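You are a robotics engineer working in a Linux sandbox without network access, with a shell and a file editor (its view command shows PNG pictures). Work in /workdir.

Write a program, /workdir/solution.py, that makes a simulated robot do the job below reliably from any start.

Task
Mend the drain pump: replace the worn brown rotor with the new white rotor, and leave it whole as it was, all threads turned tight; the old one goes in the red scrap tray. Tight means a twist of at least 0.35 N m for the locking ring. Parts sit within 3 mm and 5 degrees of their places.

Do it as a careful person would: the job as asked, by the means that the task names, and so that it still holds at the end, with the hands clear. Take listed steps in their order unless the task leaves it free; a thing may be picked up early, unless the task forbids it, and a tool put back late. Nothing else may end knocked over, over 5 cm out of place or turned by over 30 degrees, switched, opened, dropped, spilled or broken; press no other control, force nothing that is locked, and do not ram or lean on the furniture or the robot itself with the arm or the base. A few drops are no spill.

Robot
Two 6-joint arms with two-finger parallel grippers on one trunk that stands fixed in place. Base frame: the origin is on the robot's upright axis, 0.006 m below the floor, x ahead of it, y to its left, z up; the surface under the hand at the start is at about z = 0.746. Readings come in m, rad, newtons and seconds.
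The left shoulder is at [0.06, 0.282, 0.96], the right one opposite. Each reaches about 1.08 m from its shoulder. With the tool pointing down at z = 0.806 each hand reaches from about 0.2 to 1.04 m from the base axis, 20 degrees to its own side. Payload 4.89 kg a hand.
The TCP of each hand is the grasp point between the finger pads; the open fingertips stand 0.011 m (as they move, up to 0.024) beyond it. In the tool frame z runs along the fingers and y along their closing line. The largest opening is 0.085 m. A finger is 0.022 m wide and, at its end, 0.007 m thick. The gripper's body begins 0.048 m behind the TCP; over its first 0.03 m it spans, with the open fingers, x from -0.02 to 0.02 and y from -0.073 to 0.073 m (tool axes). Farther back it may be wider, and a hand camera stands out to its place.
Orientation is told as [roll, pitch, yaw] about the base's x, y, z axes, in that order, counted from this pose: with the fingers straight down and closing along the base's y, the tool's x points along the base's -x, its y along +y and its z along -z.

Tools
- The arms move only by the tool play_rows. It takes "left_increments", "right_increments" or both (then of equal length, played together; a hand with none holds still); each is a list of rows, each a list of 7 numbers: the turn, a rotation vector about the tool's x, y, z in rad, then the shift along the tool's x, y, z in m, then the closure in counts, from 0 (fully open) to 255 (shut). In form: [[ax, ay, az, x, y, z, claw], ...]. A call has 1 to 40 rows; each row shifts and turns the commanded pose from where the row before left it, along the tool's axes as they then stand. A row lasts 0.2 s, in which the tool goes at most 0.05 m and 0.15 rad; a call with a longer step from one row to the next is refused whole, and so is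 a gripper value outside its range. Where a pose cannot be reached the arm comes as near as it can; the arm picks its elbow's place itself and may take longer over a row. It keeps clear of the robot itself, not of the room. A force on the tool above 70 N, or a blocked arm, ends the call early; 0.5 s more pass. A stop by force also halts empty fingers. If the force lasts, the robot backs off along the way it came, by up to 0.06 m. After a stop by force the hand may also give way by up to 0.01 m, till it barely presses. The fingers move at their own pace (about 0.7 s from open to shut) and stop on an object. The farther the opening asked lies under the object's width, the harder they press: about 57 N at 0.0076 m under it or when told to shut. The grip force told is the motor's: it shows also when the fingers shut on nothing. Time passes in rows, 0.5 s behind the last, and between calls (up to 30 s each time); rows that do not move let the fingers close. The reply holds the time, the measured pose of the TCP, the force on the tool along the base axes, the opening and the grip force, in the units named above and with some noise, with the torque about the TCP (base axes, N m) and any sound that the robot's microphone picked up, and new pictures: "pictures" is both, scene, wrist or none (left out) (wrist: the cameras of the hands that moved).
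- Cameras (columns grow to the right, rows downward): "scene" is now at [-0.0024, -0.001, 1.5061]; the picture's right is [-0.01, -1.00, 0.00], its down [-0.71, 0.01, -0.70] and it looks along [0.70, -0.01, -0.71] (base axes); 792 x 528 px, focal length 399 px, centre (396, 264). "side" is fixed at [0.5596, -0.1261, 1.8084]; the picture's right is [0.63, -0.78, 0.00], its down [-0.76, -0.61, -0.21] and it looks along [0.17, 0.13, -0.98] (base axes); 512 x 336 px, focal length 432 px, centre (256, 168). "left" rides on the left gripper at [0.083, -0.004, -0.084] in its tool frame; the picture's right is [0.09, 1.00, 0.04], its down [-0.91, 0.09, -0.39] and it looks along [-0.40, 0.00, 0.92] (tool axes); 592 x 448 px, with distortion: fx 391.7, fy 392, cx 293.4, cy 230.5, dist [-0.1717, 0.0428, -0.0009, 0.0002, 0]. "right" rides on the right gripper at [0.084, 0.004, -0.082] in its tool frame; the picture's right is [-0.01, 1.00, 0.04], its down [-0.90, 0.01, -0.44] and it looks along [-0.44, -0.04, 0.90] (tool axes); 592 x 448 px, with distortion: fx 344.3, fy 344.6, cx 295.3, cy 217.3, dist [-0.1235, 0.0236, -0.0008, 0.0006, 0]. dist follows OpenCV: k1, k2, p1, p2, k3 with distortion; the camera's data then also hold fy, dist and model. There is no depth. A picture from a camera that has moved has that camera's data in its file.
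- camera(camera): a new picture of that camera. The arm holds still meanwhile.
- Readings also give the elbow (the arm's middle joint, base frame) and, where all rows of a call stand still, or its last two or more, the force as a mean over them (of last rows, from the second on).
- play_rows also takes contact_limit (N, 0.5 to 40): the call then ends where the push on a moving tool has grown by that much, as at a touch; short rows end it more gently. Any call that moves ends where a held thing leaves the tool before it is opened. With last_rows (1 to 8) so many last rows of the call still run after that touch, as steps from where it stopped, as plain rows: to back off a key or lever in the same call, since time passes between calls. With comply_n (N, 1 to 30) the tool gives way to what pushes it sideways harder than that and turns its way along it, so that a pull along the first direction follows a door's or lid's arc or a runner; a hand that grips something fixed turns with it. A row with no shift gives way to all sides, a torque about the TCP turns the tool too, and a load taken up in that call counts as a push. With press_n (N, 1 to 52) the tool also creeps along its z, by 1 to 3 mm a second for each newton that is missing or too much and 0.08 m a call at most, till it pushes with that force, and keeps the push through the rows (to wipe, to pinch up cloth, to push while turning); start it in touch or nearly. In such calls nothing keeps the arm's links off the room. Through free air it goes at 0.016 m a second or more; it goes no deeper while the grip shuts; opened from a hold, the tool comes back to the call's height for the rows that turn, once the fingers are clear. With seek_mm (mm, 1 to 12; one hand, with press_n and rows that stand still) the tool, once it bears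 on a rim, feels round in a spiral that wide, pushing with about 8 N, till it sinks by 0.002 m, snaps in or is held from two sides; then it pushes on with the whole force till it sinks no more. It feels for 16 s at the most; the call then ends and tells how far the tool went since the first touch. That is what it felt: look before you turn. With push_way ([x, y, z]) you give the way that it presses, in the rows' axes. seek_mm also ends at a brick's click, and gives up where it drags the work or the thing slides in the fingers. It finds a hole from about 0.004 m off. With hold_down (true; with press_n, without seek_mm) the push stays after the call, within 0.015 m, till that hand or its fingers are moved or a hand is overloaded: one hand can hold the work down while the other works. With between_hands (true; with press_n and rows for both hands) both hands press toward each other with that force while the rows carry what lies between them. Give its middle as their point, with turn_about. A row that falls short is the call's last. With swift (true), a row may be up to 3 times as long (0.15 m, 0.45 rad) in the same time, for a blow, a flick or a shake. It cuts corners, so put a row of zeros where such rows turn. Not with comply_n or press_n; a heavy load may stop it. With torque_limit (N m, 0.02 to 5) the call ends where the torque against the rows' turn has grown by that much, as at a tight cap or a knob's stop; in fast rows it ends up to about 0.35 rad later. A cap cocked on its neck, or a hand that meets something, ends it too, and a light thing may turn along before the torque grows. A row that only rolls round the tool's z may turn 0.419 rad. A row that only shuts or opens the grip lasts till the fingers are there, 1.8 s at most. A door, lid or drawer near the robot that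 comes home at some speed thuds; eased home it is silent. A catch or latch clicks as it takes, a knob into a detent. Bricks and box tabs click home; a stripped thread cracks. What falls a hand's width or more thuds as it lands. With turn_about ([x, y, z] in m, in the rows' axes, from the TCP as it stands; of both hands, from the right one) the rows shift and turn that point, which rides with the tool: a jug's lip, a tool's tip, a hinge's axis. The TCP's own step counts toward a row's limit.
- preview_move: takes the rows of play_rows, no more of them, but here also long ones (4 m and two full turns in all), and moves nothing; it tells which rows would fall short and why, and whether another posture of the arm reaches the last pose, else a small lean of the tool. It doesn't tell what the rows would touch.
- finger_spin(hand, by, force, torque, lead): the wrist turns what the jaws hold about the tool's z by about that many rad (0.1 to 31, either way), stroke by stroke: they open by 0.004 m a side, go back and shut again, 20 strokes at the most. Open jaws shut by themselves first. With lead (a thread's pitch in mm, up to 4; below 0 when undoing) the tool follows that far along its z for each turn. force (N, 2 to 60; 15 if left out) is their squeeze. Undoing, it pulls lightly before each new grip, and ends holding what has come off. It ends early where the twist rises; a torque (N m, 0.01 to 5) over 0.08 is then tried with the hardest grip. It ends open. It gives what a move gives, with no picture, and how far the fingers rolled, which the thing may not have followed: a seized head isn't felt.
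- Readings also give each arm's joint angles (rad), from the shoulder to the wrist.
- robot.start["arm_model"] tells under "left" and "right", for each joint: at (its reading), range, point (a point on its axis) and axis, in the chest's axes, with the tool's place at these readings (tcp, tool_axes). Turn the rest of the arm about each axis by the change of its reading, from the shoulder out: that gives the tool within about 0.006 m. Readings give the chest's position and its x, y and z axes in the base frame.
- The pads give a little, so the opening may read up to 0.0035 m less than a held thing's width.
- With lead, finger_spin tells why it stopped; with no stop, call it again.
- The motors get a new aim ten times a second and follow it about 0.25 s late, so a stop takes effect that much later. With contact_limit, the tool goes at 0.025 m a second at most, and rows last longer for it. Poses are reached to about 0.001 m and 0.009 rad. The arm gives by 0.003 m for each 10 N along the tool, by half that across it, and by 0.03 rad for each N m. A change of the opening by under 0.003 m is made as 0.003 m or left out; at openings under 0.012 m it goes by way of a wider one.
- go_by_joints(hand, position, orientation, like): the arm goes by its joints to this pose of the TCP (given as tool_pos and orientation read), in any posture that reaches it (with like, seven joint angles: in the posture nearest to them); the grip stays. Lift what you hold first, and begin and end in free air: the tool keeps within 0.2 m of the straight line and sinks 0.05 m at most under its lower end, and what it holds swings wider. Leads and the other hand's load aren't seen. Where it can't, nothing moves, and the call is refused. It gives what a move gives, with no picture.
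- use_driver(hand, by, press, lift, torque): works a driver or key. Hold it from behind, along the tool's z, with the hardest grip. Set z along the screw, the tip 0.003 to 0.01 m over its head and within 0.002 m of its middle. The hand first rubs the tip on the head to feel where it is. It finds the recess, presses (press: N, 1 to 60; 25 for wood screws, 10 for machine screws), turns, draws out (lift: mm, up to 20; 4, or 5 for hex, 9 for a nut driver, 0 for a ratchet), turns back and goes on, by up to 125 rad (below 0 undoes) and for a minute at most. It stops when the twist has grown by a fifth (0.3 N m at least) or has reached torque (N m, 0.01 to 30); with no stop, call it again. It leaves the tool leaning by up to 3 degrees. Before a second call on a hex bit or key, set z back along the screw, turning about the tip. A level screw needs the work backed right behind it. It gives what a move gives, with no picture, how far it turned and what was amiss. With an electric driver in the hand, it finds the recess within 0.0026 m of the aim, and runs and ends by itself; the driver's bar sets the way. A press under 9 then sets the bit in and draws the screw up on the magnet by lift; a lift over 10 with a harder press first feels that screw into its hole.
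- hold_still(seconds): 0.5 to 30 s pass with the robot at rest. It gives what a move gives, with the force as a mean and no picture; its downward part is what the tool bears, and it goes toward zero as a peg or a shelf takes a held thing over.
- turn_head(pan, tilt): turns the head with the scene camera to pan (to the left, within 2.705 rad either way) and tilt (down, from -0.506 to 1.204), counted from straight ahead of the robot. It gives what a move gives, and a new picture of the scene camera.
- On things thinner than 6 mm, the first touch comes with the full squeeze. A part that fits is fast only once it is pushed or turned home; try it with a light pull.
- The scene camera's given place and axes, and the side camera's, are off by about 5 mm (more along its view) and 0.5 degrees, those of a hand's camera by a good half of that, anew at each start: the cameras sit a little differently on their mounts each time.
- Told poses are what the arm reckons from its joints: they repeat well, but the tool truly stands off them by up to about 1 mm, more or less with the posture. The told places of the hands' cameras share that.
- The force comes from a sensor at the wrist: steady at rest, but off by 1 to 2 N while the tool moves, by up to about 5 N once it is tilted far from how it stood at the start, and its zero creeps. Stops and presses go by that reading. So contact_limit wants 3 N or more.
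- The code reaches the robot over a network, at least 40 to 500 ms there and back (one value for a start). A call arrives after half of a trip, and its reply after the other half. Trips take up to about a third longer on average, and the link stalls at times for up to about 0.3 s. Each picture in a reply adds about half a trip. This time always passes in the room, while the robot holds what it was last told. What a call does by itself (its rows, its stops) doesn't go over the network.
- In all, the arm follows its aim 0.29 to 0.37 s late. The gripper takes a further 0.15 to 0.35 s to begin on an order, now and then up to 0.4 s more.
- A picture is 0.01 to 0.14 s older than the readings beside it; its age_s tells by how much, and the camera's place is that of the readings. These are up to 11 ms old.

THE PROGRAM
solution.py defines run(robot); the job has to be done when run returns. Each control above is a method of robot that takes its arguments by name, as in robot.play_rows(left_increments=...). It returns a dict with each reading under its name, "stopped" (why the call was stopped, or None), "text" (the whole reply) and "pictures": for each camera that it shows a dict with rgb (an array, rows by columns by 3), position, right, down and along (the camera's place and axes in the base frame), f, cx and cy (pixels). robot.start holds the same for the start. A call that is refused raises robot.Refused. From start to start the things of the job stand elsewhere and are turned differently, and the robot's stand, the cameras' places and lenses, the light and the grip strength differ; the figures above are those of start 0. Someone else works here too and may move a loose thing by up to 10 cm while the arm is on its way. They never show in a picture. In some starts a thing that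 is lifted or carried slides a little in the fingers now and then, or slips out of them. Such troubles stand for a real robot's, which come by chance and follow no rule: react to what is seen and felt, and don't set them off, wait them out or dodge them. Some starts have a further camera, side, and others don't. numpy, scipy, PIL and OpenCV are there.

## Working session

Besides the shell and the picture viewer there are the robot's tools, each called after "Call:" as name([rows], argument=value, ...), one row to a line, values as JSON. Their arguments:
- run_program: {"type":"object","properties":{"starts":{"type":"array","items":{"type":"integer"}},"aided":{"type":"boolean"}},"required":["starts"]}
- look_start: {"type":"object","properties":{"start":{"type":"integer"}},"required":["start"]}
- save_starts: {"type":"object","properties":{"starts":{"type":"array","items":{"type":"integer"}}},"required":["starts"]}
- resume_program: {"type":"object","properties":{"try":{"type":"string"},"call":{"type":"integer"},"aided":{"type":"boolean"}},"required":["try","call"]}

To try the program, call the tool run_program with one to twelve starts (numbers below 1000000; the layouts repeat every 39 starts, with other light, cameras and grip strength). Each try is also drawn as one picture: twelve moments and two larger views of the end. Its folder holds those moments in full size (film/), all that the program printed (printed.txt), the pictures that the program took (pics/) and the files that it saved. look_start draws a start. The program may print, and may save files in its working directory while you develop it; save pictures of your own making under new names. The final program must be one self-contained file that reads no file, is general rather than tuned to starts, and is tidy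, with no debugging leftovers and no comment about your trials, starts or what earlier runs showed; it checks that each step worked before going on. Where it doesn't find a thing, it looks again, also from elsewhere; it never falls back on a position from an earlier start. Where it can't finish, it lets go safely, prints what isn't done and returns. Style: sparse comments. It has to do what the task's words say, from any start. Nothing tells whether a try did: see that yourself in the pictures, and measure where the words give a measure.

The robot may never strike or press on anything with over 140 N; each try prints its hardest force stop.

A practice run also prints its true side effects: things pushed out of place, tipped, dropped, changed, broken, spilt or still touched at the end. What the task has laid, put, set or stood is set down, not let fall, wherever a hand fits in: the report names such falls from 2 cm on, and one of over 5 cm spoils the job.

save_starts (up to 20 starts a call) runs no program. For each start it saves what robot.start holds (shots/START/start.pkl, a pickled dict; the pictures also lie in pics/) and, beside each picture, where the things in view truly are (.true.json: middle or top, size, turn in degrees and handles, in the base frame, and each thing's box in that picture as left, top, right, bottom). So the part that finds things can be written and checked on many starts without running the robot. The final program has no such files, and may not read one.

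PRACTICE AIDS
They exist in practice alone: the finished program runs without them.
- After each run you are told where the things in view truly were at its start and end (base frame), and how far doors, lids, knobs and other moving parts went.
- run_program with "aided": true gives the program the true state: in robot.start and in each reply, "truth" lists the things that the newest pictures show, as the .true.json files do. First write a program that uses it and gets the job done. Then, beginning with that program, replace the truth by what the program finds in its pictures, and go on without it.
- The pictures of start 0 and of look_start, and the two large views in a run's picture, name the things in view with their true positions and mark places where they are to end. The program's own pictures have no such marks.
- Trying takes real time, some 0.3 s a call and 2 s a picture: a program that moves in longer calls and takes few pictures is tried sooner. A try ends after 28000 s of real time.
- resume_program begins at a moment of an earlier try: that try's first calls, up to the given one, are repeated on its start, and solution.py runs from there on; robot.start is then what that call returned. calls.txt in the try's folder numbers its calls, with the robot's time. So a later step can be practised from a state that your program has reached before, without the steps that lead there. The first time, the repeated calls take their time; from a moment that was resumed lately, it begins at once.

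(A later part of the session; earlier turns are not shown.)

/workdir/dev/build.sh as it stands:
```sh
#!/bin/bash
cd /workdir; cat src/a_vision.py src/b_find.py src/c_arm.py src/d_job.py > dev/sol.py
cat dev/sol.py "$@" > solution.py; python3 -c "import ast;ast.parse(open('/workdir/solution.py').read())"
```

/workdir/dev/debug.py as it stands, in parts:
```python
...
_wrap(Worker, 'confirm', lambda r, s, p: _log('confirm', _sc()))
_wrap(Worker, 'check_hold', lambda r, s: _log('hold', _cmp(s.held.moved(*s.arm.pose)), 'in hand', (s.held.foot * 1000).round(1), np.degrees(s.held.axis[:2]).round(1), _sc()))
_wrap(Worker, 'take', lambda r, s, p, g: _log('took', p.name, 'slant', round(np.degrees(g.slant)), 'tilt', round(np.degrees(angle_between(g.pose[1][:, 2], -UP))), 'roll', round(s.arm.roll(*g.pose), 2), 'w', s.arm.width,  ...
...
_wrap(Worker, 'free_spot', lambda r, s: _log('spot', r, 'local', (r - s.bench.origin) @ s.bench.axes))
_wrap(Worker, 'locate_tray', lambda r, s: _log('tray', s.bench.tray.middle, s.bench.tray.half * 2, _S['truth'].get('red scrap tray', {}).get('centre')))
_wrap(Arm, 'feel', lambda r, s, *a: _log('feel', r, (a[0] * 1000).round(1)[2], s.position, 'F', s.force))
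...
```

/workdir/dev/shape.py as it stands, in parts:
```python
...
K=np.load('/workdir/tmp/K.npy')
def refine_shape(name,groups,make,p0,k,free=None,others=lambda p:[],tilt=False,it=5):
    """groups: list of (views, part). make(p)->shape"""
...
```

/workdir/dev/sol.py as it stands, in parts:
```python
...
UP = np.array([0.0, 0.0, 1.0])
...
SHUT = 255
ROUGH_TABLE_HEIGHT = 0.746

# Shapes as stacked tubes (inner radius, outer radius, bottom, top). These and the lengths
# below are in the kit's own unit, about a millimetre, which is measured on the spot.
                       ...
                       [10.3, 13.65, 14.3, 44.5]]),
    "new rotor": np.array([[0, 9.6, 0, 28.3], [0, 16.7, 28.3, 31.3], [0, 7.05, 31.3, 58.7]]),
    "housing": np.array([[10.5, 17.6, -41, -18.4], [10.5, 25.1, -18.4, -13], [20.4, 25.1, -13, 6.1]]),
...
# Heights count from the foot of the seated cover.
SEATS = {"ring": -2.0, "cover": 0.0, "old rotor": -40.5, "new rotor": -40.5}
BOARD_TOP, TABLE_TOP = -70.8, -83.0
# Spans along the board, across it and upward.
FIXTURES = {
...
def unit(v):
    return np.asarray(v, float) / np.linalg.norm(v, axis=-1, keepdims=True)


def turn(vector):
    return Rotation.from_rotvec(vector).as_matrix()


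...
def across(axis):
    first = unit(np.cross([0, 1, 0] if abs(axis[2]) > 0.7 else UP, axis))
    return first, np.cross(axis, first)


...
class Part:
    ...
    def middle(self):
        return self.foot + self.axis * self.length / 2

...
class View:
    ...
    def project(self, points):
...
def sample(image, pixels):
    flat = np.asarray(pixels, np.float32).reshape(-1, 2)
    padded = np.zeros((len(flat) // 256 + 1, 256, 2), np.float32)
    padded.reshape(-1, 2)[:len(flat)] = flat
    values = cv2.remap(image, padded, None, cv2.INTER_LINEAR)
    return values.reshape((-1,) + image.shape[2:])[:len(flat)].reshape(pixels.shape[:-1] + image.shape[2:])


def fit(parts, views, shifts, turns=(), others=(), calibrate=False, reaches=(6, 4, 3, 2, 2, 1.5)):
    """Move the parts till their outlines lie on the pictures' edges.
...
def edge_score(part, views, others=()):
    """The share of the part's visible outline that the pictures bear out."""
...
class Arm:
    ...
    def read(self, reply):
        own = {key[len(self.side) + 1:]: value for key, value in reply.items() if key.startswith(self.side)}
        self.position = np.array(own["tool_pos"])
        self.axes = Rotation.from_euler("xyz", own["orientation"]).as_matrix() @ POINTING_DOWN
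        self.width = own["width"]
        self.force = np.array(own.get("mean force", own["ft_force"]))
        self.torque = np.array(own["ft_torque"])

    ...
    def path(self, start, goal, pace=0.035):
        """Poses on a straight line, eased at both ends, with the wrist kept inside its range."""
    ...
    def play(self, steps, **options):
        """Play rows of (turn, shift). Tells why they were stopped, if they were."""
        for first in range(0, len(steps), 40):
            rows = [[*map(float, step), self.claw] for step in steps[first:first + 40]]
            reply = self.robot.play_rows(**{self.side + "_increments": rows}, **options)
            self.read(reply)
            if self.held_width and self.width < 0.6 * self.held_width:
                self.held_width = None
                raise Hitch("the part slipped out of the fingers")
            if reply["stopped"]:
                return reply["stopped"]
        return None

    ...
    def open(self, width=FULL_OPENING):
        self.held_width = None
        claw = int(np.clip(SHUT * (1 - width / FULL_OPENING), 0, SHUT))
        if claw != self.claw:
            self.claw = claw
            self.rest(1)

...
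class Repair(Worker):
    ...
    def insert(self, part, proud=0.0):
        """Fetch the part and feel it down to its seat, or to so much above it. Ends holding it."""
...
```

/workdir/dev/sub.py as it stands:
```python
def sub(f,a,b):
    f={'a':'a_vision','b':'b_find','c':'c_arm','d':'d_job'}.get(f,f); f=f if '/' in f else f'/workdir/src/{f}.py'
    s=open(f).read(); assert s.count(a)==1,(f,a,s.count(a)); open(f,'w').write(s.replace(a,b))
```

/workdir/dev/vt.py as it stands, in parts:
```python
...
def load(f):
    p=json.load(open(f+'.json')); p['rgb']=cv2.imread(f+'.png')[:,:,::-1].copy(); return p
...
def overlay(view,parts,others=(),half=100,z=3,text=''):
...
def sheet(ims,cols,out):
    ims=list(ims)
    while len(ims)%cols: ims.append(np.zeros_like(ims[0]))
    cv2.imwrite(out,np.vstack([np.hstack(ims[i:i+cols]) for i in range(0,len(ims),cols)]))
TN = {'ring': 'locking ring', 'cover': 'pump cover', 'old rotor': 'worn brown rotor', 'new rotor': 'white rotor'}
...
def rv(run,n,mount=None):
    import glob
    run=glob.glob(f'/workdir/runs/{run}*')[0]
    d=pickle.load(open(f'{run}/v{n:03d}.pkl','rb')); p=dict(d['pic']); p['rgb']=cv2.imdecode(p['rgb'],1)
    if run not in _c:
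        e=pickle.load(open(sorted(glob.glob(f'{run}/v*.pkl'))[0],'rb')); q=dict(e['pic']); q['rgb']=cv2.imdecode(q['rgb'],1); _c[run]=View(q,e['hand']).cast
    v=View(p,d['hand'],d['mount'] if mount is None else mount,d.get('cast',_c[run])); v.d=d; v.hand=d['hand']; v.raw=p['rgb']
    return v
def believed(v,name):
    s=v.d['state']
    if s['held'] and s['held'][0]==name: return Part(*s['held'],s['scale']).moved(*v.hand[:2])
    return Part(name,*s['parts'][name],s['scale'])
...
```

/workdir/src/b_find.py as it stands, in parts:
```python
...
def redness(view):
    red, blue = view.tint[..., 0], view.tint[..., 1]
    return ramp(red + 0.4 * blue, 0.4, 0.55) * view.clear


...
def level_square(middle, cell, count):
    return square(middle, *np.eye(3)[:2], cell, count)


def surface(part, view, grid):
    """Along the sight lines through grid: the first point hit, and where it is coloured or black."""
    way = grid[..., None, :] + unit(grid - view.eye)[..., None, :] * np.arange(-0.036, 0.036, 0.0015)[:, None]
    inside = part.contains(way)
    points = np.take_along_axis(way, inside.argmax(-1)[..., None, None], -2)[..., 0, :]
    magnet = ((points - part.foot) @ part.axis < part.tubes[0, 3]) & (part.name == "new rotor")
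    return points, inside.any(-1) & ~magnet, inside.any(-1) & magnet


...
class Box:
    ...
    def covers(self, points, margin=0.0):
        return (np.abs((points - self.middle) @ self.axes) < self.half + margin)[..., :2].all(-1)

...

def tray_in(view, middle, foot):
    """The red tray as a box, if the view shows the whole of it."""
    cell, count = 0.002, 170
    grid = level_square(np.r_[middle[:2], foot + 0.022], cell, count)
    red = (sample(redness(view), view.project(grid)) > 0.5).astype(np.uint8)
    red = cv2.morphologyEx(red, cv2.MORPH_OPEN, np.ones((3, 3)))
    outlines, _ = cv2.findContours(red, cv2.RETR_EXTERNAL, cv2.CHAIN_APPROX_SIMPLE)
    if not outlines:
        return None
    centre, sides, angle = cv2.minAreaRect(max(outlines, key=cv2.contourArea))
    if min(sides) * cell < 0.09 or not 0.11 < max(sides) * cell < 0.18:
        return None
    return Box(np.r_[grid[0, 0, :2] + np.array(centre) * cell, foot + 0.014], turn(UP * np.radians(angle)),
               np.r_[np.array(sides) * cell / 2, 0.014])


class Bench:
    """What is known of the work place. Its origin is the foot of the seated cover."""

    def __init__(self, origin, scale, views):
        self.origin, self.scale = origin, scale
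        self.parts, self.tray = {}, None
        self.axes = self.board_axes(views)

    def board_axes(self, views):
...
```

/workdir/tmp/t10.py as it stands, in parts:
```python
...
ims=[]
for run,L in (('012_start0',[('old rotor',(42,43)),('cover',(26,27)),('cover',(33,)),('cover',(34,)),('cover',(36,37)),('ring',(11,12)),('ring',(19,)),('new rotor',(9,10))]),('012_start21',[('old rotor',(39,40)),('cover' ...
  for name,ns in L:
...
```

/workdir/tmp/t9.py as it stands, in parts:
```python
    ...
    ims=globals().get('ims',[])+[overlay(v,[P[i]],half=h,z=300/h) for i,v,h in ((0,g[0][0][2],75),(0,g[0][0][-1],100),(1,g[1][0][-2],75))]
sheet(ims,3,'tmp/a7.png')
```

```bash
cd /workdir; awk '/== put the worn/{p=1} p' runs/013_start0/printed.txt | grep -v "extra\|confirm" | head -52 | cut -c1-200; grep survey runs/013*/printed.txt | cut -c1-300; grep "extra\|old rotor" runs/013_start19/printed.txt | cut -c1-200;  grep extra runs/013_start0/printed.txt
```

```text
[ 226.5 c98 v28] == put the worn rotor in the scrap tray cpu 5.3
[ 229.9 c100 v29] tray [0.6382 0.0923 0.7727] [0.1392 0.1164 0.028 ] [0.64, 0.094, 0.772]
[ 238.5 c104 v31] examine old rotor mid [ 0.7588 -0.0414  0.8218] tilt 0.0  ERR [-0.2 -0.4 -1.2] truetilt 0 yaw -43.0 best 0.6 of 2 first [0.6, 0.59]
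[ 265.6 c116 v36] took old rotor slant 16 tilt 16 roll 0.06 w 0.0149 0.0149 in hand [-16.7  -0.   73.7] F [-0.46 -0.79  0.54]
[ 273.1 c119 v37] tray [0.6287 0.0852 0.7727] [0.1157 0.1165 0.028 ] [0.64, 0.094, 0.772]
[ 273.1 c120 v38] hold old rotor mid [0.591  0.0783 0.9301] tilt 18.5  ERR [-0.   0.3 -0.9] truetilt 16 yaw -27.0 in hand [-18.   -0.   73.9] [17.9 -0. ] best 0.57 of 1 first [0.57]
[ 276.6 c122 v39] hold old rotor mid [0.6282 0.0853 0.8393] tilt 0.1  ERR [ 0.2  0.3 -0.7] truetilt 2 yaw -26.0 in hand [-18.5   0.   73.5] [18. -0.] best 0.56 of 1 first [0.56]
[ 281.3 c124 v39] feel False -39.0 [0.6339 0.0884 0.8438] F [ 0.2 -0.1  0.2]
[ 283.8 c125 v39]    ! stopped in row 8 (right hand): the force on the tool changed by as much as was asked
[ 283.8 c125 v39] feel True -26.0 [0.6341 0.0882 0.8379] F [-0.5 -0.5  0.5]
[ 283.8 c125 v39] let go old rotor [0.6294 0.0853 0.7624] F [-0.5 -0.5  0.5]
[ 289.2 c129 v40] tray [0.6384 0.0923 0.7727] [0.1404 0.1164 0.028 ] [0.64, 0.094, 0.772]
[ 299.3 c134 v42] examine old rotor mid [0.6283 0.0844 0.7934] tilt 1.3  ERR [ 0.3 -0.6 -0.6] truetilt 0 yaw -27.0 best 0.57 of 2 first [0.57, 0.51]
[ 312.9 c140 v45] == put in the new rotor cpu 6.5
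[ 322.2 c144 v47] examine new rotor mid [ 0.8444 -0.1944  0.7905] tilt 0.0  ERR [-0.6 -0.4 -0.5] truetilt 0 yaw 3.0 best 0.71 of 2 first [0.71, 0.69]
[ 350.4 c157 v52] took new rotor slant 0 tilt 0 roll 0.12 w 0.0149 0.0149 in hand [ 0.2  0.6 73.5] F [0.12 0.14 0.05]
[ 352.7 c159 v53] hold new rotor mid [ 0.8436 -0.1939  0.8224] tilt 0.8  ERR [-0.4  0.1  1.4] truetilt 1 yaw 3.0 in hand [-0.   0.3 72.1] [ 0.9 -0.2] best 0.71 of 1 first [0.71]
While trying to put in the new rotor: the new rotor cannot be put in place as it is held.
[ 360.5 c162 v54] spot [ 0.7056 -0.3138  0.7458] local [ 0.1467 -0.2354 -0.0882]
[ 360.5 c163 v55] hold new rotor mid [ 0.5612 -0.1729  0.9559] tilt 1.0  ERR [-0.8 -0.9  1.9] truetilt 1 yaw 13.0 in hand [ 0.1 -0.  71.9] [ 1.  -0.3] best 0.72 of 1 first [0.72]
[ 365.8 c165 v56] hold new rotor mid [ 0.7056 -0.3132  0.8026] tilt 0.3  ERR [-0.4 -0.2  1.6] truetilt 1 yaw 13.0 in hand [ 0.1  0.4 71.6] [ 0.9 -0.4] best 0.73 of 1 first [0.73]
[ 369.6 c167 v56] feel False -19.8 [ 0.7075 -0.3133  0.823 ] F [0.5 0.5 0. ]
[ 371.4 c168 v56]    ! stopped in row 5 (right hand): the force on the tool changed by as much as was asked
[ 371.4 c168 v56] feel True -26.0 [ 0.7079 -0.313   0.8201] F [0.2 0.3 0.9]
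[ 371.4 c168 v56] let go new rotor [ 0.7063 -0.3135  0.7485] F [0.2 0.3 0.9]
[ 386.6 c176 v58] examine new rotor mid [ 0.7065 -0.3137  0.7771] tilt 0.0  ERR [ 0.5 -0.7 -0.9] truetilt 0 yaw 14.0 best 0.73 of 2 first [0.73, 0.71]
[ 397.8 c183 v60] took new rotor slant 0 tilt 0 roll -0.04 w 0.0149 0.0149 in hand [ 0.6 -0.  74.4] F [ 0.03 -0.06  0.34]
[ 400.1 c185 v61] hold new rotor mid [ 0.7064 -0.3139  0.8076] tilt 0.9  ERR [ 0.4  0.1 -0.4] truetilt 0 yaw 14.0 in hand [ 0.1 -0.2 74. ] [ 0.9 -0.1] best 0.73 of 1 first [0.73]
[ 406.4 c187 v62] hold new rotor mid [ 0.7578 -0.0416  0.8856] tilt 0.7  ERR [-0.2 -0.6  1.6] truetilt 1 yaw 14.0 in hand [ 1.4 -0.  72.6] [ 0.1 -0.1] best 0.53 of 1 first [0.53]
[ 413.2 c191 v62] feel False -27.1 [ 0.7604 -0.041   0.8983] F [0.2 0.1 0. ]
[ 419.0 c192 v62]    ! stopped in row 25 (right hand): the force on the tool changed by as much as was asked
[ 419.0 c192 v62] feel True -38.8 [ 0.7605 -0.0411  0.8655] F [0.2 0.2 0.6]
[ 419.0 c192 v62] let go new rotor [ 0.7588 -0.0411  0.7929] F [0.2 0.2 0.6]
[ 431.4 c199 v64] examine new rotor mid [ 0.7593 -0.0408  0.8215] tilt 0.0  ERR [-0.7  0.2 -1.5] truetilt 0 yaw 13.0 best 0.71 of 2 first [0.71, 0.69]
[ 445.1 c205 v67] == put back the cover cpu 8.5
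[ 454.8 c209 v69] examine cover mid [ 0.5555 -0.0796  0.7695] tilt 0.0  ERR [-0.5 -0.6 -0.5] truetilt 0 yaw -43.0 best 0.77 of 2 first [0.77, 0.77]
[ 465.0 c215 v71] took cover slant 0 tilt 0 roll 0.12 w 0.0277 0.0276 in hand [-0.4  0.2 45.7] F [-0.51  0.07  0.47]
[ 467.4 c217 v72] hold cover mid [ 0.5562 -0.0793  0.7987] tilt 0.3  ERR [ 0.2 -0.3 -1.3] truetilt 0 yaw -43.0 in hand [-1.   0.3 46.3] [-0.  -0.3] best 0.57 of 1 first [0.57]
[ 473.6 c219 v73] hold cover mid [ 0.7593 -0.0411  0.8901] tilt 0.4  ERR [ 0.3  0.9 -1.9] truetilt 0 yaw -43.0 in hand [-1.   0.7 46.5] [-0.1 -0.6] best 0.56 of 1 first [0.56]
[ 477.4 c221 v73] feel False -20.8 [ 0.7571 -0.0419  0.8914] F [-0.5  0.3 -0.1]
[ 479.5 c222 v73]    ! stopped in row 6 (right hand): the force on the tool changed by as much as was asked
[ 479.5 c222 v73] feel True -14.9 [ 0.7572 -0.0419  0.8863] F [0.1 0.3 0.5]
[ 483.8 c223 v73]    ! the right tool went since the first touch: [0.001, 0.0004, -0.0065] | stopped in row 5 (right hand): it sank and bears again, or is held from two sides
[ 483.8 c223 v73] seek [ 0.7584 -0.0415  0.8796] F [-0.28 -0.5   5.76]
[ 485.5 c224 v73]    ! stopped in row 3 (right hand): the force on the tool changed by as much as was asked
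[ 485.5 c224 v73] feel True -3.1 [ 0.7584 -0.0416  0.8796] F [ 0.2 -0.1  0.5]
[ 485.5 c224 v73] let go cover [ 0.7592 -0.0406  0.8331] F [ 0.2 -0.1  0.5]
[ 498.1 c231 v75] examine cover mid [ 0.7584 -0.0418  0.8578] tilt 0.0  ERR [-0.6 -0.8 -0.2] truetilt 0 yaw -43.0 best 0.78 of 2 first [0.78, 0.77]
[ 498.1 c231 v75] == screw the locking ring tight cpu 9.7
[ 508.6 c235 v77] examine ring mid [ 0.6611 -0.1736  0.7556] tilt 0.0  ERR [-0.9 -0.6 -0.4] truetilt 0 yaw 148.0 best 0.75 of 2 first [0.75, 0.75]
[ 517.2 c240 v79] took ring slant 0 tilt 0 roll -0.08 w 0.062 0.0617 in hand [-0.5 -0.2 21.2] F [ 0.06 -0.24  0.87]
[ 519.5 c242 v80] hold ring mid [ 0.6606 -0.1738  0.7845] tilt 0.1  ERR [-0.4  0.2 -0.5] truetilt 0 yaw 148.0 in hand [-0.4 -0.1 21.6] [0.1 0.1] best 0.72 of 1 first [0.72]
runs/013_start0/printed.txt:[  38.5 c15 v7] survey cover mid [ 0.7589 -0.0415  0.8576] tilt 0.0  ERR [-0.1 -0.5 -0.4] truetilt 0 yaw -44.0 | ring mid [ 0.7589 -0.0417  0.8408] tilt 0.0  ERR [-0.1 -0.7 -1.2] truetilt 0 yaw -44.0 k 1.063 mount [ 1.  -4.  -3.9  5.8  2.1 -3.6] yaw -43.0 {'cover': array(
runs/013_start19/printed.txt:[  38.9 c15 v7] survey cover mid [0.8001 0.1131 0.8408] tilt 0.0  ERR [0.1 0.1 0.8] truetilt 0 yaw -30.0 | ring mid [0.8002 0.113  0.8257] tilt 0.0  ERR [ 0.2 -0.   0.7] truetilt 0 yaw -30.0 k 0.9512 mount [ 5.   1.1 -1.9  0.9  0.6 -4.6] yaw -30.0 {'cover': array([-0.03,
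[ 240.7 c105 v31] examine old rotor mid [0.8004 0.113  0.8088] tilt 0.0  ERR [-0.6 -0.   0.8] truetilt 0 yaw -30.0 best 0.62 of 2 first [0.62, 0.61]
[ 243.7 c107 v32] extra ('old rotor', np.True_)
[ 246.7 c109 v33] extra ('old rotor', np.True_)
[ 254.4 c111 v34] extra ('old rotor', np.True_)
[ 269.4 c118 v36] took old rotor slant 16 tilt 16 roll 0.03 w 0.0132 0.0133 in hand [-14.3   0.1  69.2] F [ 0.13  0.83 -0.01]
[ 276.2 c122 v38] hold old rotor mid [0.6508 0.1771 0.9318] tilt 16.3  ERR [ 0.8  0.1 -0.2] truetilt 16 yaw -24.0 in hand [-15.4   0.2  69.9] [16.1  0. ] best 0.57 of 1 first [0.57]
[ 279.7 c124 v39] hold old rotor mid [0.6889 0.1931 0.8274] tilt 0.5  ERR [ 0.9  0.1 -2.6] truetilt 1 yaw -23.0 in hand [-16.3   0.4  71.7] [15.2 -0. ] best 0.68 of 1 first [0.68]
[ 287.4 c127 v39] let go old rotor [0.6871 0.1928 0.7528] F [0.5 0.4 0.8]
[ 303.1 c136 v42] examine old rotor mid [0.686  0.1929 0.7842] tilt 1.0  ERR [ 0.  -0.1  1.2] truetilt 0 yaw -23.0 best 0.58 of 2 first [0.58, 0.55]
[ 306.2 c138 v43] extra ('old rotor', np.False_)
[ 309.2 c140 v44] extra ('old rotor', np.False_)
[ 316.8 c142 v45] extra ('old rotor', np.False_)
[ 328.6 c148 v48] extra ('new rotor', np.False_)
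[ 331.6 c150 v49] extra ('new rotor', np.False_)
[ 339.2 c152 v50] extra ('new rotor', np.False_)
[ 241.6 c106 v32] extra ('old rotor', np.True_)
[ 244.7 c108 v33] extra ('old rotor', np.True_)
[ 252.3 c110 v34] extra ('old rotor', np.True_)
[ 302.4 c136 v43] extra ('old rotor', np.False_)
[ 305.3 c138 v44] extra ('old rotor', np.False_)
[ 312.9 c140 v45] extra ('old rotor', np.False_)
[ 325.2 c146 v48] extra ('new rotor', np.False_)
[ 328.2 c148 v49] extra ('new rotor', np.False_)
[ 335.8 c150 v50] extra ('new rotor', np.False_)
[ 434.6 c201 v65] extra ('new rotor', np.True_)
[ 437.5 c203 v66] extra ('new rotor', np.True_)
[ 445.1 c205 v67] extra ('new rotor', np.True_)
```

```bash
cd /workdir && cat > tmp/t11.py <<'E'
import sys; sys.path.insert(0,'dev')
from shape import *
def G(run,name,*nss): return [([rv(run,n) for n in ns],believed(rv(run,ns[-1]),name)) for ns in nss]
rot=lambda p:np.array([[0,p[0],0,p[1]],[0,p[2],p[1],p[3]],[0,p[4],p[3],p[5]]])
ims=[]
for run,k,name,ns in (('013_start0',K[0],'new rotor',(46,47,48,49,50,51,52)),('013_start19',K[19],'new rotor',(46,47,48,49,50,51,52)),('013_start0',K[0],'old rotor',(41,42,43,44,45))):
    g=G(run,name,ns); g=[(g[0][0],replace(g[0][1],axis=UP))]
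    P=refine_shape(name,g,rot,[9.6,28.3,16.7,31.3,7.05,58.7],k/1000)
    vs=g[0][0]
    ims+=[overlay(v,P,half=h,z=240/h) for v,h in ((vs[0],60),(vs[2],60),(vs[3],75),(vs[-1],80))]
sheet(ims,4,'tmp/a9.png')
E
python3 tmp/t11.py
```

```text
new rotor [ 9.2  28.31 16.77 30.85  6.96 56.92] +- [0.05 0.14 0.03 0.15 0.03 0.16]
    [-0.8 -0.4 -0.9] 0.7 [ 0.8442 -0.1944  0.7598]
new rotor [ 9.23 28.64 16.95 30.82  7.04 57.31] +- [0.06 0.17 0.03 0.17 0.02 0.17]
    [-0.7  0.2  1.1] 0.75 [ 0.8263 -0.0178  0.742 ]
old rotor [ 9.28 28.23 16.69 30.63  6.96 56.75] +- [0.05 0.15 0.04 0.16 0.03 0.15]
    [-0.1 -0.5 -0.1] 0.56 [0.6279 0.0845 0.7638]
```

View /workdir/tmp/a9.png

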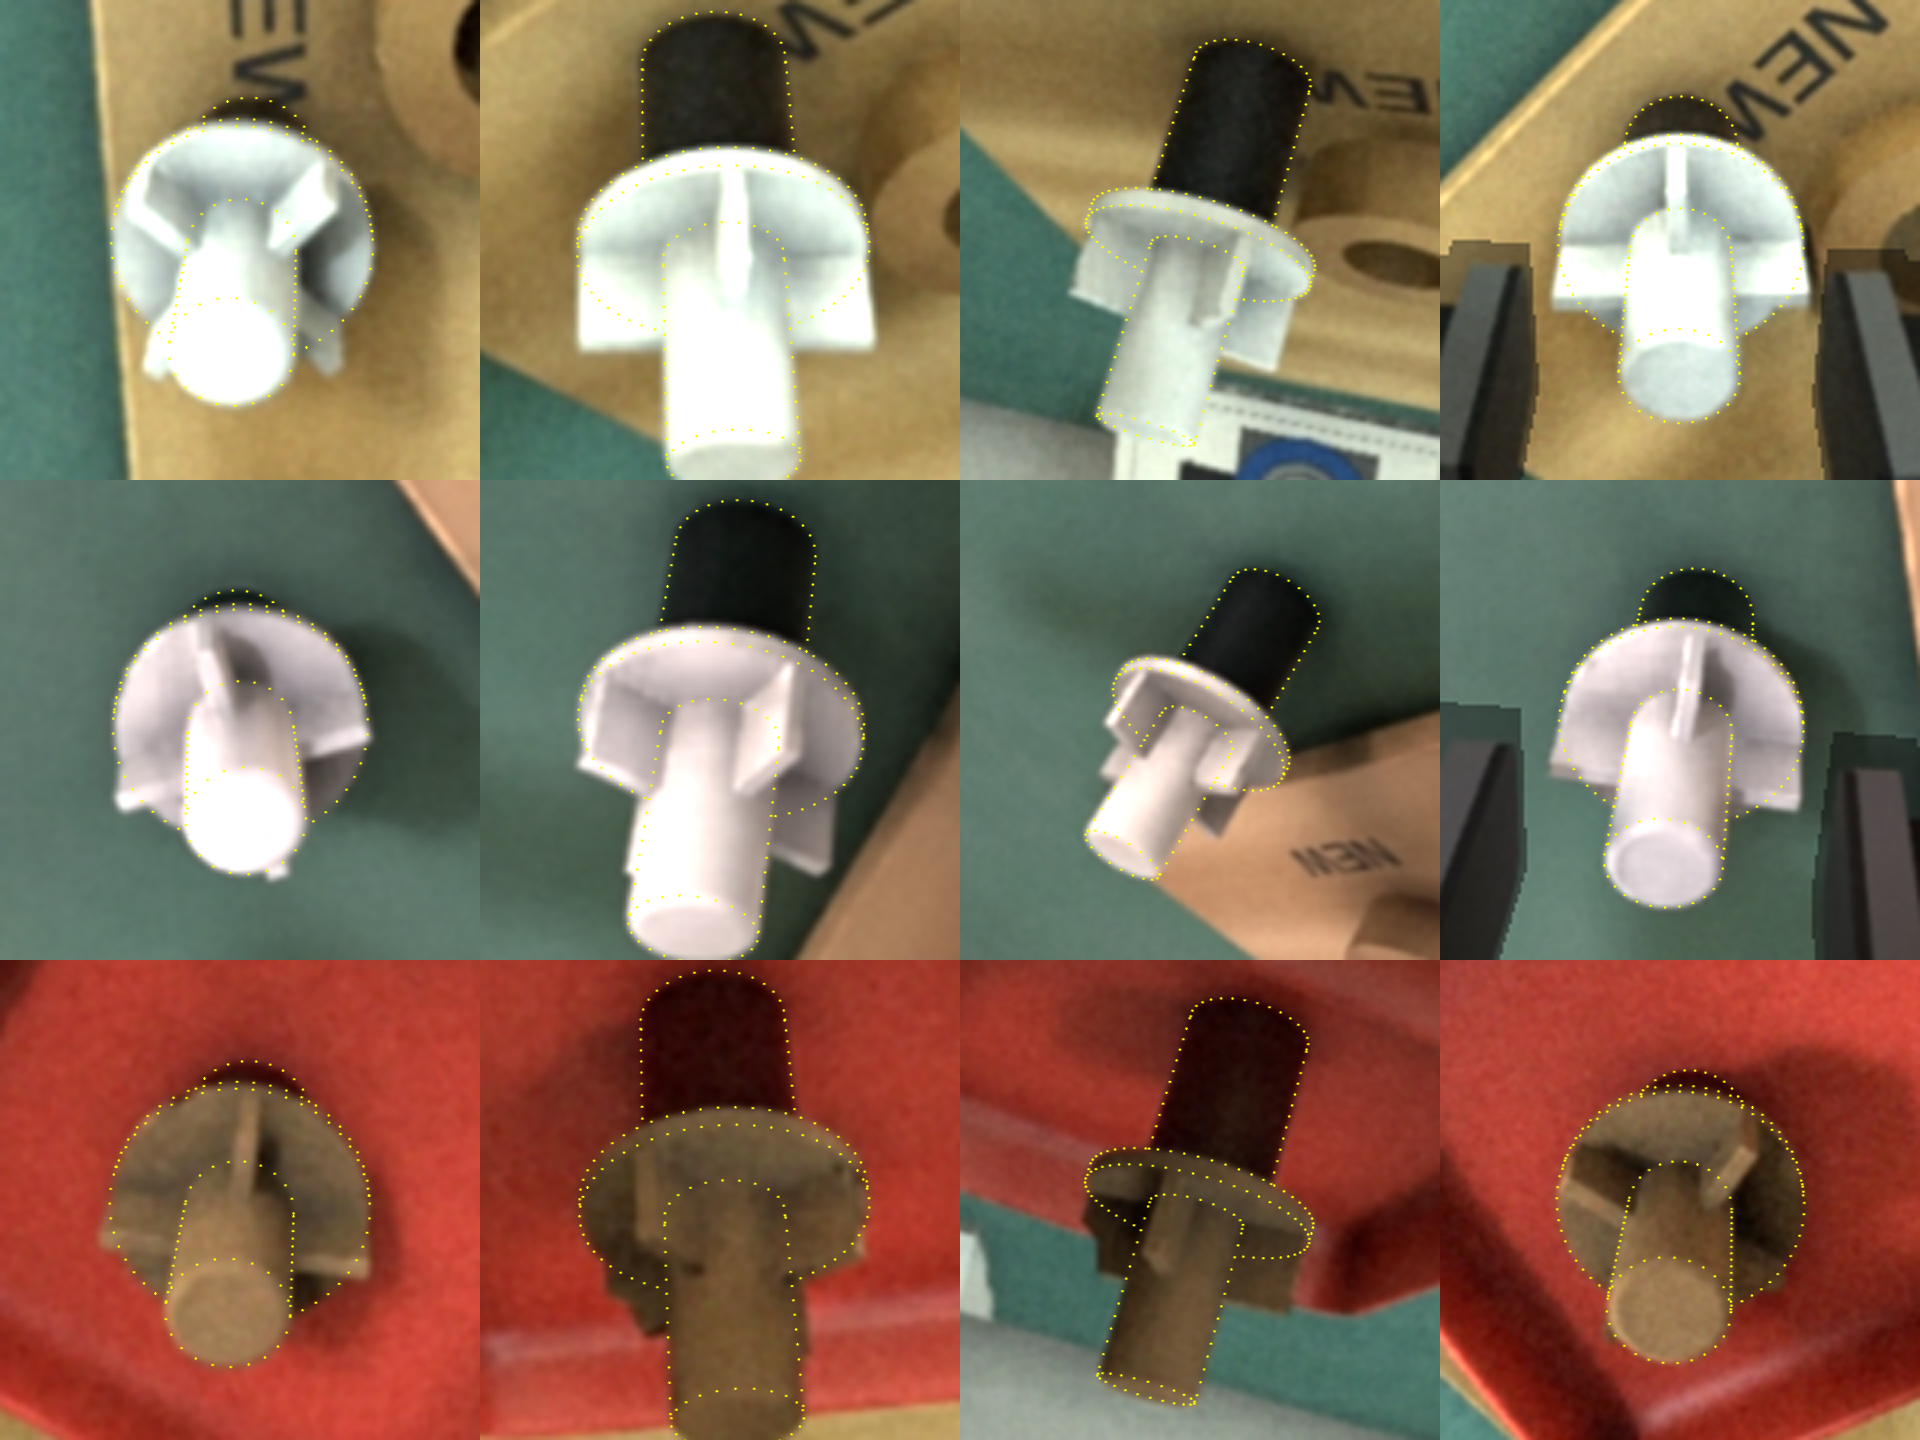

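```bash
cd /workdir && python3 - <<'E'
s=open('tmp/t11.py').read()
s=s.replace("np.array([[0,p[0],0,p[1]],[0,p[2],p[1],p[3]],[0,p[4],p[3],p[5]]])","np.array([[0,p[8],0,p[5]],[0,p[0],p[5],p[1]],[0,p[2],p[1],p[3]],[0,p[6],p[3],p[7]],[0,p[4],p[7],58.6]])").replace("[9.6,28.3,16.7,31.3,7.05,58.7]","[9.25,29.9,16.8,32.3,7.0,1.5,5.2,42.5,7]")
s=s.replace("((vs[0],60),(vs[2],60),(vs[3],75),(vs[-1],80))","((vs[2],70),(vs[3],70))").replace("240/h","320/h").replace("sheet(ims,4","sheet(ims,3")
open('tmp/t11.py','w').write(s)
E
python3 tmp/t11.py
```

```text
new rotor [ 9.21 30.15 16.77 32.66  6.99  1.89  4.98 43.97  6.63] +- [0.05 0.11 0.03 0.11 0.03 0.16 0.09 0.27 0.25]
    [-0.7 -0.4 -1.9] 0.69 [ 0.8443 -0.1944  0.7579]
new rotor [ 9.24 30.02 16.98 31.72  7.04  1.37  4.98 42.52  7.68] +- [0.06 0.11 0.03 0.1  0.03 0.17 0.11 0.24 0.21]
    [-0.7  0.2  0.5] 0.72 [ 0.8263 -0.0178  0.7407]
old rotor [ 9.28 30.11 16.68 32.42  6.97  1.93  6.2  42.55  6.83] +- [0.05 0.11 0.04 0.12 0.03 0.15 0.09 0.34 0.22]
    [-0.2 -0.5 -1. ] 0.56 [0.6278 0.0845 0.7618]
```

View /workdir/tmp/a9.png

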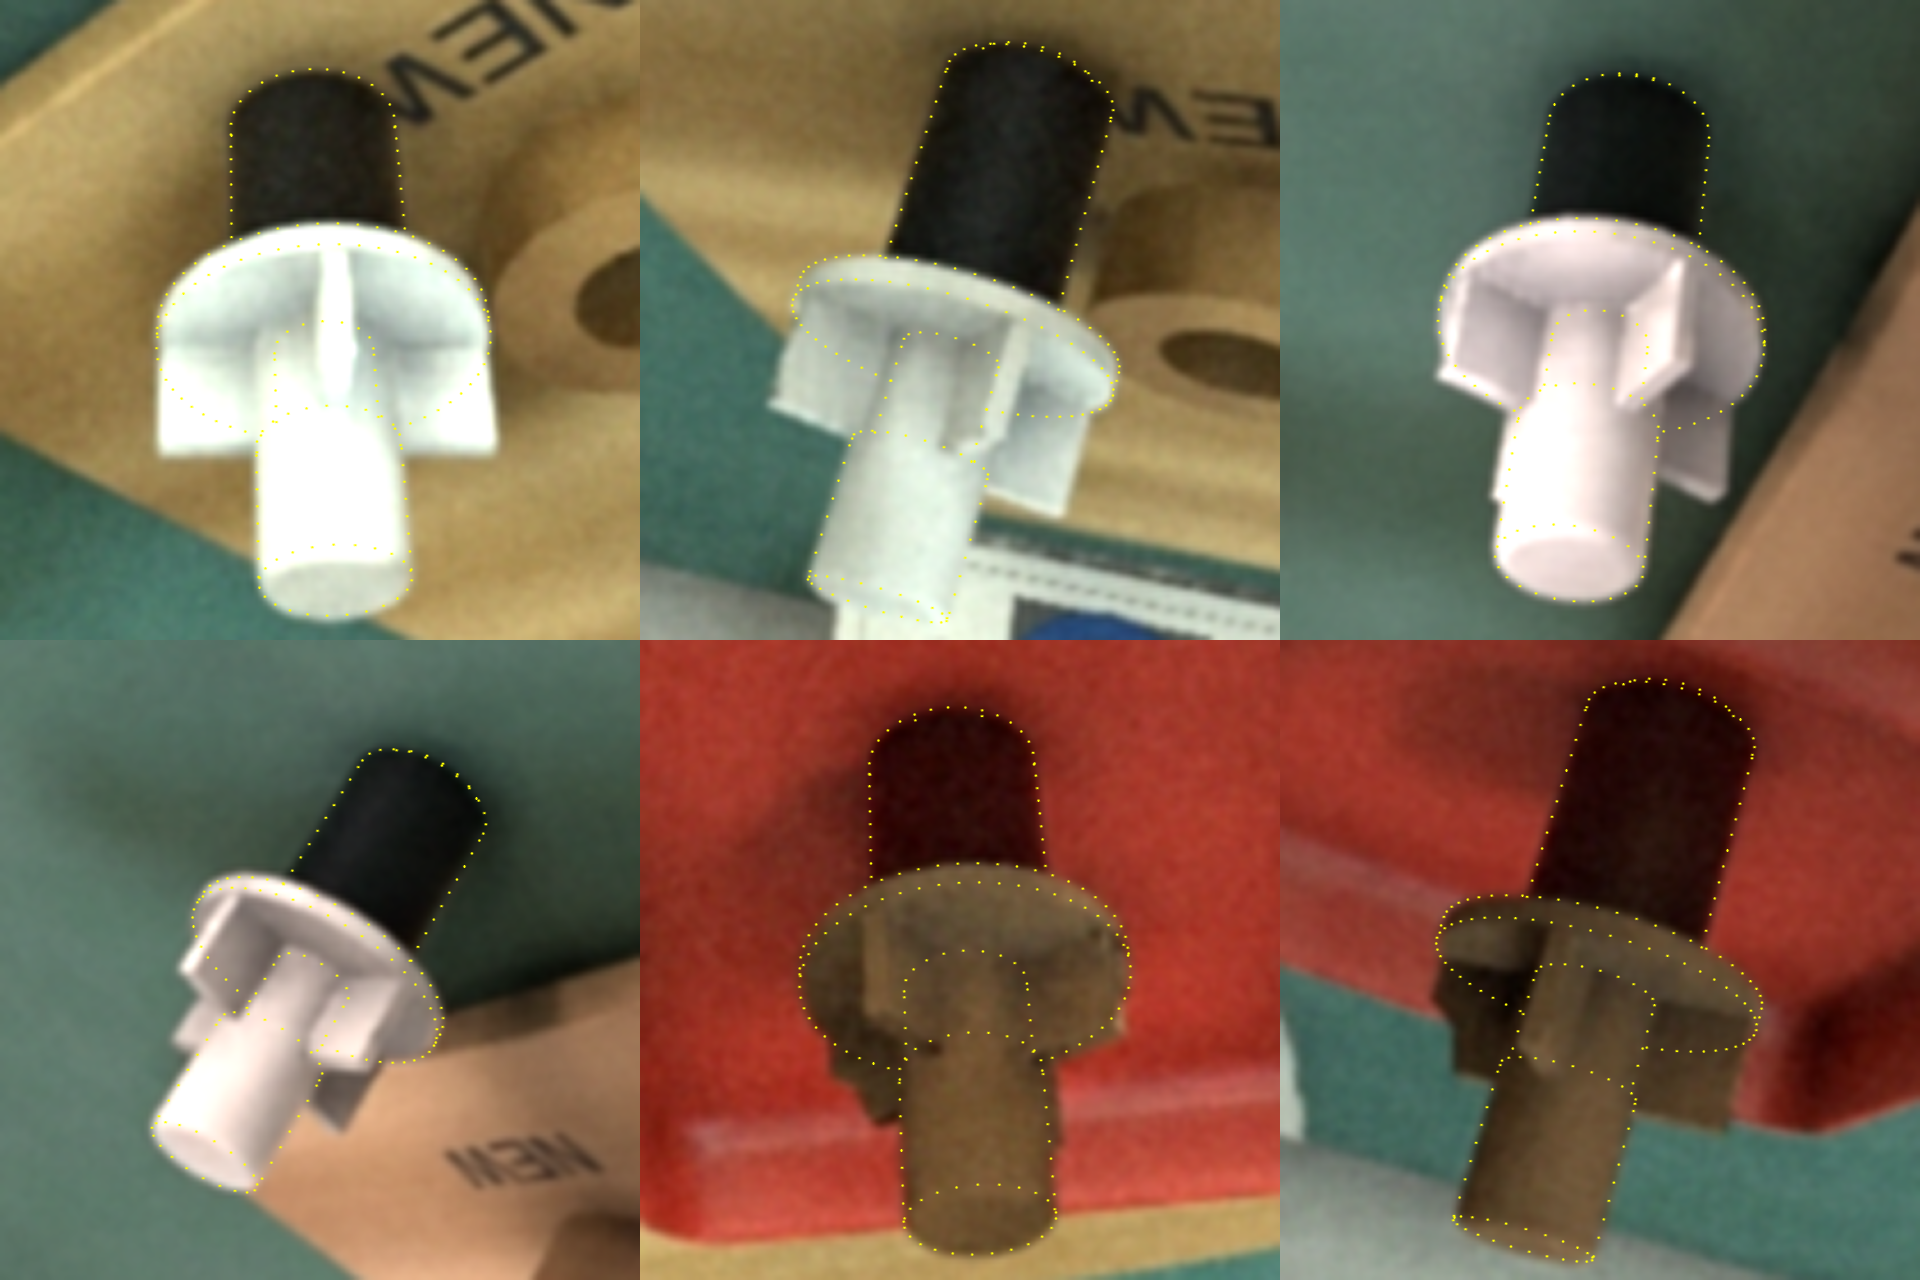

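```bash
cd /workdir && sed -n '264,268p' runs/013_start0/calls.txt | cut -c1-300; python3 - <<'E'
import sys,glob,json; sys.path.insert(0,'dev')
import numpy as np
S=[t['size'] for f in glob.glob('shots/*/pics/000_scene.true.json') for t in json.load(open(f))['things'] if t['name']=='red scrap tray' and 'centre' in t]
print(np.min(S,0),np.max(S,0),np.mean(S,0))
from sub import sub
sub('a','[[0, 9.6, 0, 28.3], [0, 16.7, 28.3, 31.3], [0, 7.05, 31.3, 58.7]]','[[0, 9.25, 0, 28.4], [0, 16.8, 28.4, 30.8], [0, 5, 30.8, 42], [0, 7, 42, 57]]')
sub('a','"old rotor": -40.5, "new rotor": -40.5','"old rotor": -39.2, "new rotor": -39.2')
sub('a','''BOARD_TOP, TABLE_TOP = -70.8, -83.0
''','''BOARD_TOP, TABLE_TOP = -70.8, -83.0
''')
sub('a','''ROUGH_TABLE_HEIGHT = 0.746
''','''ROUGH_TABLE_HEIGHT = 0.746
TRAY_SIZE = np.array([0.114, 0.134, 0.028])
''')
sub('b','& (part.name == "new rotor")','& ("rotor" in part.name)')
s=open('src/b_find.py').read(); a=s.index('def tray_in'); b=s.index('class Bench')
open('src/b_find.py','w').write(s[:a]+'''def tray_in(view, middle, foot):
    """The red tray as a box, if the view shows most of it."""
    cell, count, own = 0.003, 130, 31
    grid = level_square(np.r_[middle[:2], foot + 0.8 * TRAY_SIZE[2]], cell, count)
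    seen = sample(2 * redness(view) - view.clear, view.project(grid))
    best, tray = 0.5, None
    for axes in turn(UP * np.radians(np.arange(0, 180, 3))[:, None]):
        box = Box(np.zeros(3), axes, TRAY_SIZE / 2)
        mask = box.covers(level_square(box.middle, cell, own)).astype(np.float32)
        _, share, _, (column, row) = cv2.minMaxLoc(cv2.matchTemplate(seen, mask / mask.sum(), cv2.TM_CCORR))
        if share > best:
            best, tray = share, replace(box, middle=np.r_[grid[row + own, column + own, :2], foot + box.half[2]])
    return tray


'''+s[b:])
sub('c','''        """Play rows of (turn, shift). Tells why they were stopped, if they were."""
''','''        """Play rows of (turn, shift). Tells why they were stopped, if they were."""
        steps = np.diff(np.cumsum(steps, axis=0).round(4), axis=0, prepend=0)
''')
E
dev/build.sh dev/debug.py; cat > tmp/t12.py <<'E'
import sys; sys.path.insert(0,'dev')
from vt import *
import glob
for run in ('013_start0','013_start19','012_start21'):
  for n in range(8,91 if run[2]=='3' else 38):
    try: v=rv(run,n)
    except Exception: break
    s=v.d['state']
    if 'locate_tray' in v.d['who']:
        t=tray_in(v,np.array(v.d['truth']['red scrap tray']['centre']),s['origin'][2]+BOARD_TOP*s['scale']); print(n,'tray',(t.middle-v.d['truth']['red scrap tray']['centre'])*1000)
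    if v.d['who'][0]=='check_hold':
        name=s['held'][0]; p=believed(v,name); x,y,z=v.hand[1].T; T=v.d['truth'][TN[name]]
        q,=fit([p],[v],[0.003*x,0.0007*y,0.003*z],[0.01*x,0.1*y])
        ray=unit(p.middle-v.eye)
        c,=fit([p],[v],0.001*np.array(across(ray)),[0.01*x])
        f=lambda q:f"{edge_score(q,[v]):.2f} err {((q.middle-T['centre'])*1000).round(1)} tilt {np.degrees(q.tilt):.1f} d {((q.middle-p.middle)@v.hand[1]*1000).round(1)}"
        print(run,n,name,T['tilt'],'| free',f(q),'| con',f(c))
E
python3 tmp/t12.py
```

```text
264 575.9 s play_rows
265 578.4 s play_rows
266 587.8 s play_rows
267 590.1 s play_rows
268 594.0 s play_rows
[0.102 0.121 0.024] [0.119 0.141 0.028] [0.11133898 0.13262712 0.02589831]
013_start0 16 ring 0 | free 0.72 err [-0.3 -0.4 -1.3] tilt 0.4 d [-0.5  0.1 -0.1] | con 0.71 err [-0.2 -0.5 -1.1] tilt 0.2 d [-0.3  0.1 -0.3]
013_start0 17 ring 0 | free 0.68 err [-0.2 -0.6 -0.6] tilt 0.2 d [ 0.4 -0.5  0.2] | con 0.66 err [-0.3 -0.6 -0.7] tilt 0.2 d [ 0.3 -0.5  0.2]
013_start0 25 cover 0 | free 0.54 err [ 0.3 -0.  -2.1] tilt 0.4 d [-0.4  0.6  1.8] | con 0.50 err [-0.6  0.  -0.7] tilt 0.4 d [0.5 0.9 0.4]
013_start0 26 cover 1 | free 0.57 err [ 0.8  0.3 -1.2] tilt 0.3 d [-0.3  0.3 -0.8] | con 0.57 err [ 1.   0.3 -1.5] tilt 0.2 d [-0.5  0.3 -0.4]
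29 tray [-3.     -3.      0.7243]
37 tray [-3.     -3.      0.7243]
013_start0 38 old rotor 16 | free 0.60 err [ 0.2  0.5 -1.7] tilt 16.7 d [-0.3  0.   0.5] | con 0.59 err [-0.1  0.3 -1.3] tilt 16.4 d [0.1 0.1 0.1]
013_start0 39 old rotor 2 | free 0.63 err [ 0.2  0.3 -1.7] tilt 2.0 d [-0.5  0.  -0.4] | con 0.52 err [ 0.1  0.5 -1.7] tilt 0.1 d [-0.4  0.2 -0.3]
40 tray [-3.     -3.      0.7243]
013_start0 53 new rotor 1 | free 0.79 err [ 0.3  0.2 -1. ] tilt 0.2 d [-0.5 -0.3  0.1] | con 0.78 err [ 0.1  0.2 -0.7] tilt 0.2 d [-0.3 -0.4 -0.2]
013_start0 55 new rotor 1 | free 0.80 err [-0.3 -0.8 -0.4] tilt 0.5 d [-0.4 -0.4  1.2] | con 0.79 err [-0.8 -0.8  0.7] tilt 0.9 d [ 0.1 -0.4  0.1]
013_start0 56 new rotor 1 | free 0.79 err [ 0.3 -0.1 -0.8] tilt 0.6 d [-0.6  0.4  1.2] | con 0.77 err [-0.3 -0.2  0.4] tilt 0.4 d [-0.1  0.4 -0. ]
013_start0 61 new rotor 0 | free 0.81 err [ 0.4  0.2 -1.4] tilt 0.2 d [-0.1 -0.1 -0.3] | con 0.81 err [ 0.5  0.2 -1.6] tilt 0.1 d [-0.1 -0.1 -0.1]
013_start0 62 new rotor 1 | free 0.64 err [ 0.4 -0.6 -0.7] tilt 0.8 d [0.2 0.2 0. ] | con 0.63 err [ 0.6 -0.6 -0.7] tilt 0.2 d [0.  0.2 0. ]
013_start0 72 cover 0 | free 0.57 err [ 0.2 -0.3 -1.3] tilt 0.3 d [-0.6 -0.1  0.6] | con 0.57 err [-0.4 -0.2 -0.6] tilt 0.4 d [-0.1  0.1 -0.1]
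013_start0 73 cover 0 | free 0.56 err [ 0.3  0.9 -1.9] tilt 0.4 d [-0.1  0.3  0.1] | con 0.55 err [ 0.2  0.8 -1.8] tilt 0.4 d [ 0.   0.3 -0. ]
013_start0 80 ring 0 | free 0.72 err [-0.4  0.2 -0.5] tilt 0.1 d [0.2 0.1 0.4] | con 0.72 err [-0.5  0.2 -0.4] tilt 0.1 d [0.3 0.1 0.3]
013_start0 81 ring 0 | free 0.71 err [-0.4  0.3 -1.1] tilt 0.2 d [0.2 0.2 0.3] | con 0.70 err [-0.5  0.3 -1. ] tilt 0.1 d [0.2 0.2 0.2]
88 tray [-3.     -3.      0.7243]
013_start19 16 ring 0 | free 0.86 err [-0.5  0.1  1.4] tilt 0.2 d [-0.5 -0.5 -0. ] | con 0.86 err [-0.3  0.   1.6] tilt 0.4 d [-0.3 -0.5 -0.3]
013_start19 17 ring 0 | free 0.84 err [-0.1  0.9  1. ] tilt 0.1 d [-0.3  0.2 -0.3] | con 0.84 err [-0.2  1.   1. ] tilt 0.1 d [-0.3  0.2 -0.3]
013_start19 25 cover 0 | free 0.54 err [0.6 0.3 0.5] tilt 0.5 d [-1.4 -0.2  0.4] | con 0.48 err [-0.1  0.8  1.4] tilt 0.5 d [-0.6  0.2 -0.5]
013_start19 26 cover 0 | free 0.50 err [ 1.4 -0.2  0.6] tilt 0.3 d [-0.1 -0.1  0.2] | con 0.51 err [ 1.3 -0.1  0.7] tilt 0.3 d [ 0.1 -0.   0.1]
29 tray [0.     0.     2.3251]
37 tray [-3.      3.      2.3251]
013_start19 38 old rotor 16 | free 0.62 err [ 1.2 -0.  -0.8] tilt 14.9 d [-1.   0.   0.5] | con 0.53 err [0.5 0.3 0. ] tilt 15.7 d [-0.3  0.2 -0.2]
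013_start19 39 old rotor 1 | free 0.68 err [ 0.7  0.3 -0.8] tilt 0.3 d [-0.4  0.3 -0.7] | con 0.67 err [ 0.7  0.4 -1.2] tilt 0.5 d [-0.5  0.4 -0.4]
40 tray [-3.      0.      2.3251]
013_start19 53 new rotor 1 | free 0.85 err [ 0.  -0.2  0.2] tilt 0.4 d [-0.4 -0.2 -0.2] | con 0.74 err [ 0.  -0.2  0.3] tilt 1.2 d [-0.4 -0.2 -0.3]
013_start19 54 new rotor 3 | free 0.68 err [ 0.  -0.5  0.8] tilt 3.2 d [-0.6 -0.1  0.1] | con 0.43 err [-0.4  0.   0.8] tilt 0.2 d [ 0.1 -0.   0.1]
013_start19 56 new rotor 1 | free 0.84 err [ 0.3 -0.1  1.7] tilt 1.2 d [-1.2  0.5 -0.4] | con 0.53 err [-0.4  0.2  1.6] tilt 2.1 d [-0.4  0.5 -0.3]
013_start19 57 new rotor 2 | free 0.84 err [-0.2 -0.5  1.4] tilt 1.7 d [ 0.3 -0.1  1.5] | con 0.71 err [-0.6 -0.3  2.4] tilt 0.3 d [ 0.7 -0.1  0.5]
013_start19 62 new rotor 0 | free 0.82 err [0.2 0.5 0.6] tilt 0.3 d [-0.9 -0.1  0.2] | con 0.82 err [-0.1  0.6  1.2] tilt 0.9 d [-0.5 -0.  -0.3]
013_start19 63 new rotor 4 | free 0.62 err [-0.5  0.4  1.1] tilt 3.8 d [-0.8 -0.2  0. ] | con 0.38 err [-1.2  0.6  1.2] tilt 0.4 d [-0.1 -0.2 -0.1]
012_start21 19 ring 1 | free 0.79 err [-1.6 -0.3 -1.2] tilt 0.6 d [-1.7 -0.4  1.5] | con 0.56 err [0.1 0.  0.2] tilt 1.1 d [ 0.  -0.5  0. ]
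012_start21 20 ring 0 | free 0.82 err [-0.7  0.1 -0.9] tilt 0.1 d [ 0.4  0.  -0.1] | con 0.81 err [-0.9  0.1 -1.1] tilt 0.1 d [ 0.2 -0.   0.1]
012_start21 33 cover 0 | free 0.78 err [ 1.   0.7 -1.1] tilt 0.1 d [-0.9  0.2  1.4] | con 0.66 err [0.3 0.  0.2] tilt 0.1 d [0.1 0.  0.1]
012_start21 34 cover 2 | free 0.74 err [ 1.1  1.1 -1.1] tilt 2.1 d [-1.3 -0.   2. ] | con 0.54 err [0.1 0.5 1. ] tilt 0.4 d [-0.1 -0.  -0.1]
```

```bash
cd /workdir && cat > tmp/t13.py <<'E'
import sys; sys.path.insert(0,'dev')
from vt import *
ims=[]
for run,n in (('013_start0',24),('013_start0',25),('013_start19',25)):
    v=rv(run,n); p=believed(v,'cover'); x,y,z=v.hand[1].T
    q,=fit([p],[v],[0.003*x,0.0007*y,0.003*z],[0.01*x,0.1*y])
    ims.append(overlay(v,[q],half=105,z=3,text=f"{edge_score(q,[v]):.2f} {((q.middle-p.middle)@v.hand[1]*1000).round(1)}"))
sheet(ims,3,'tmp/b1.png')
E
python3 tmp/t13.py
```

```text
(no output)
```

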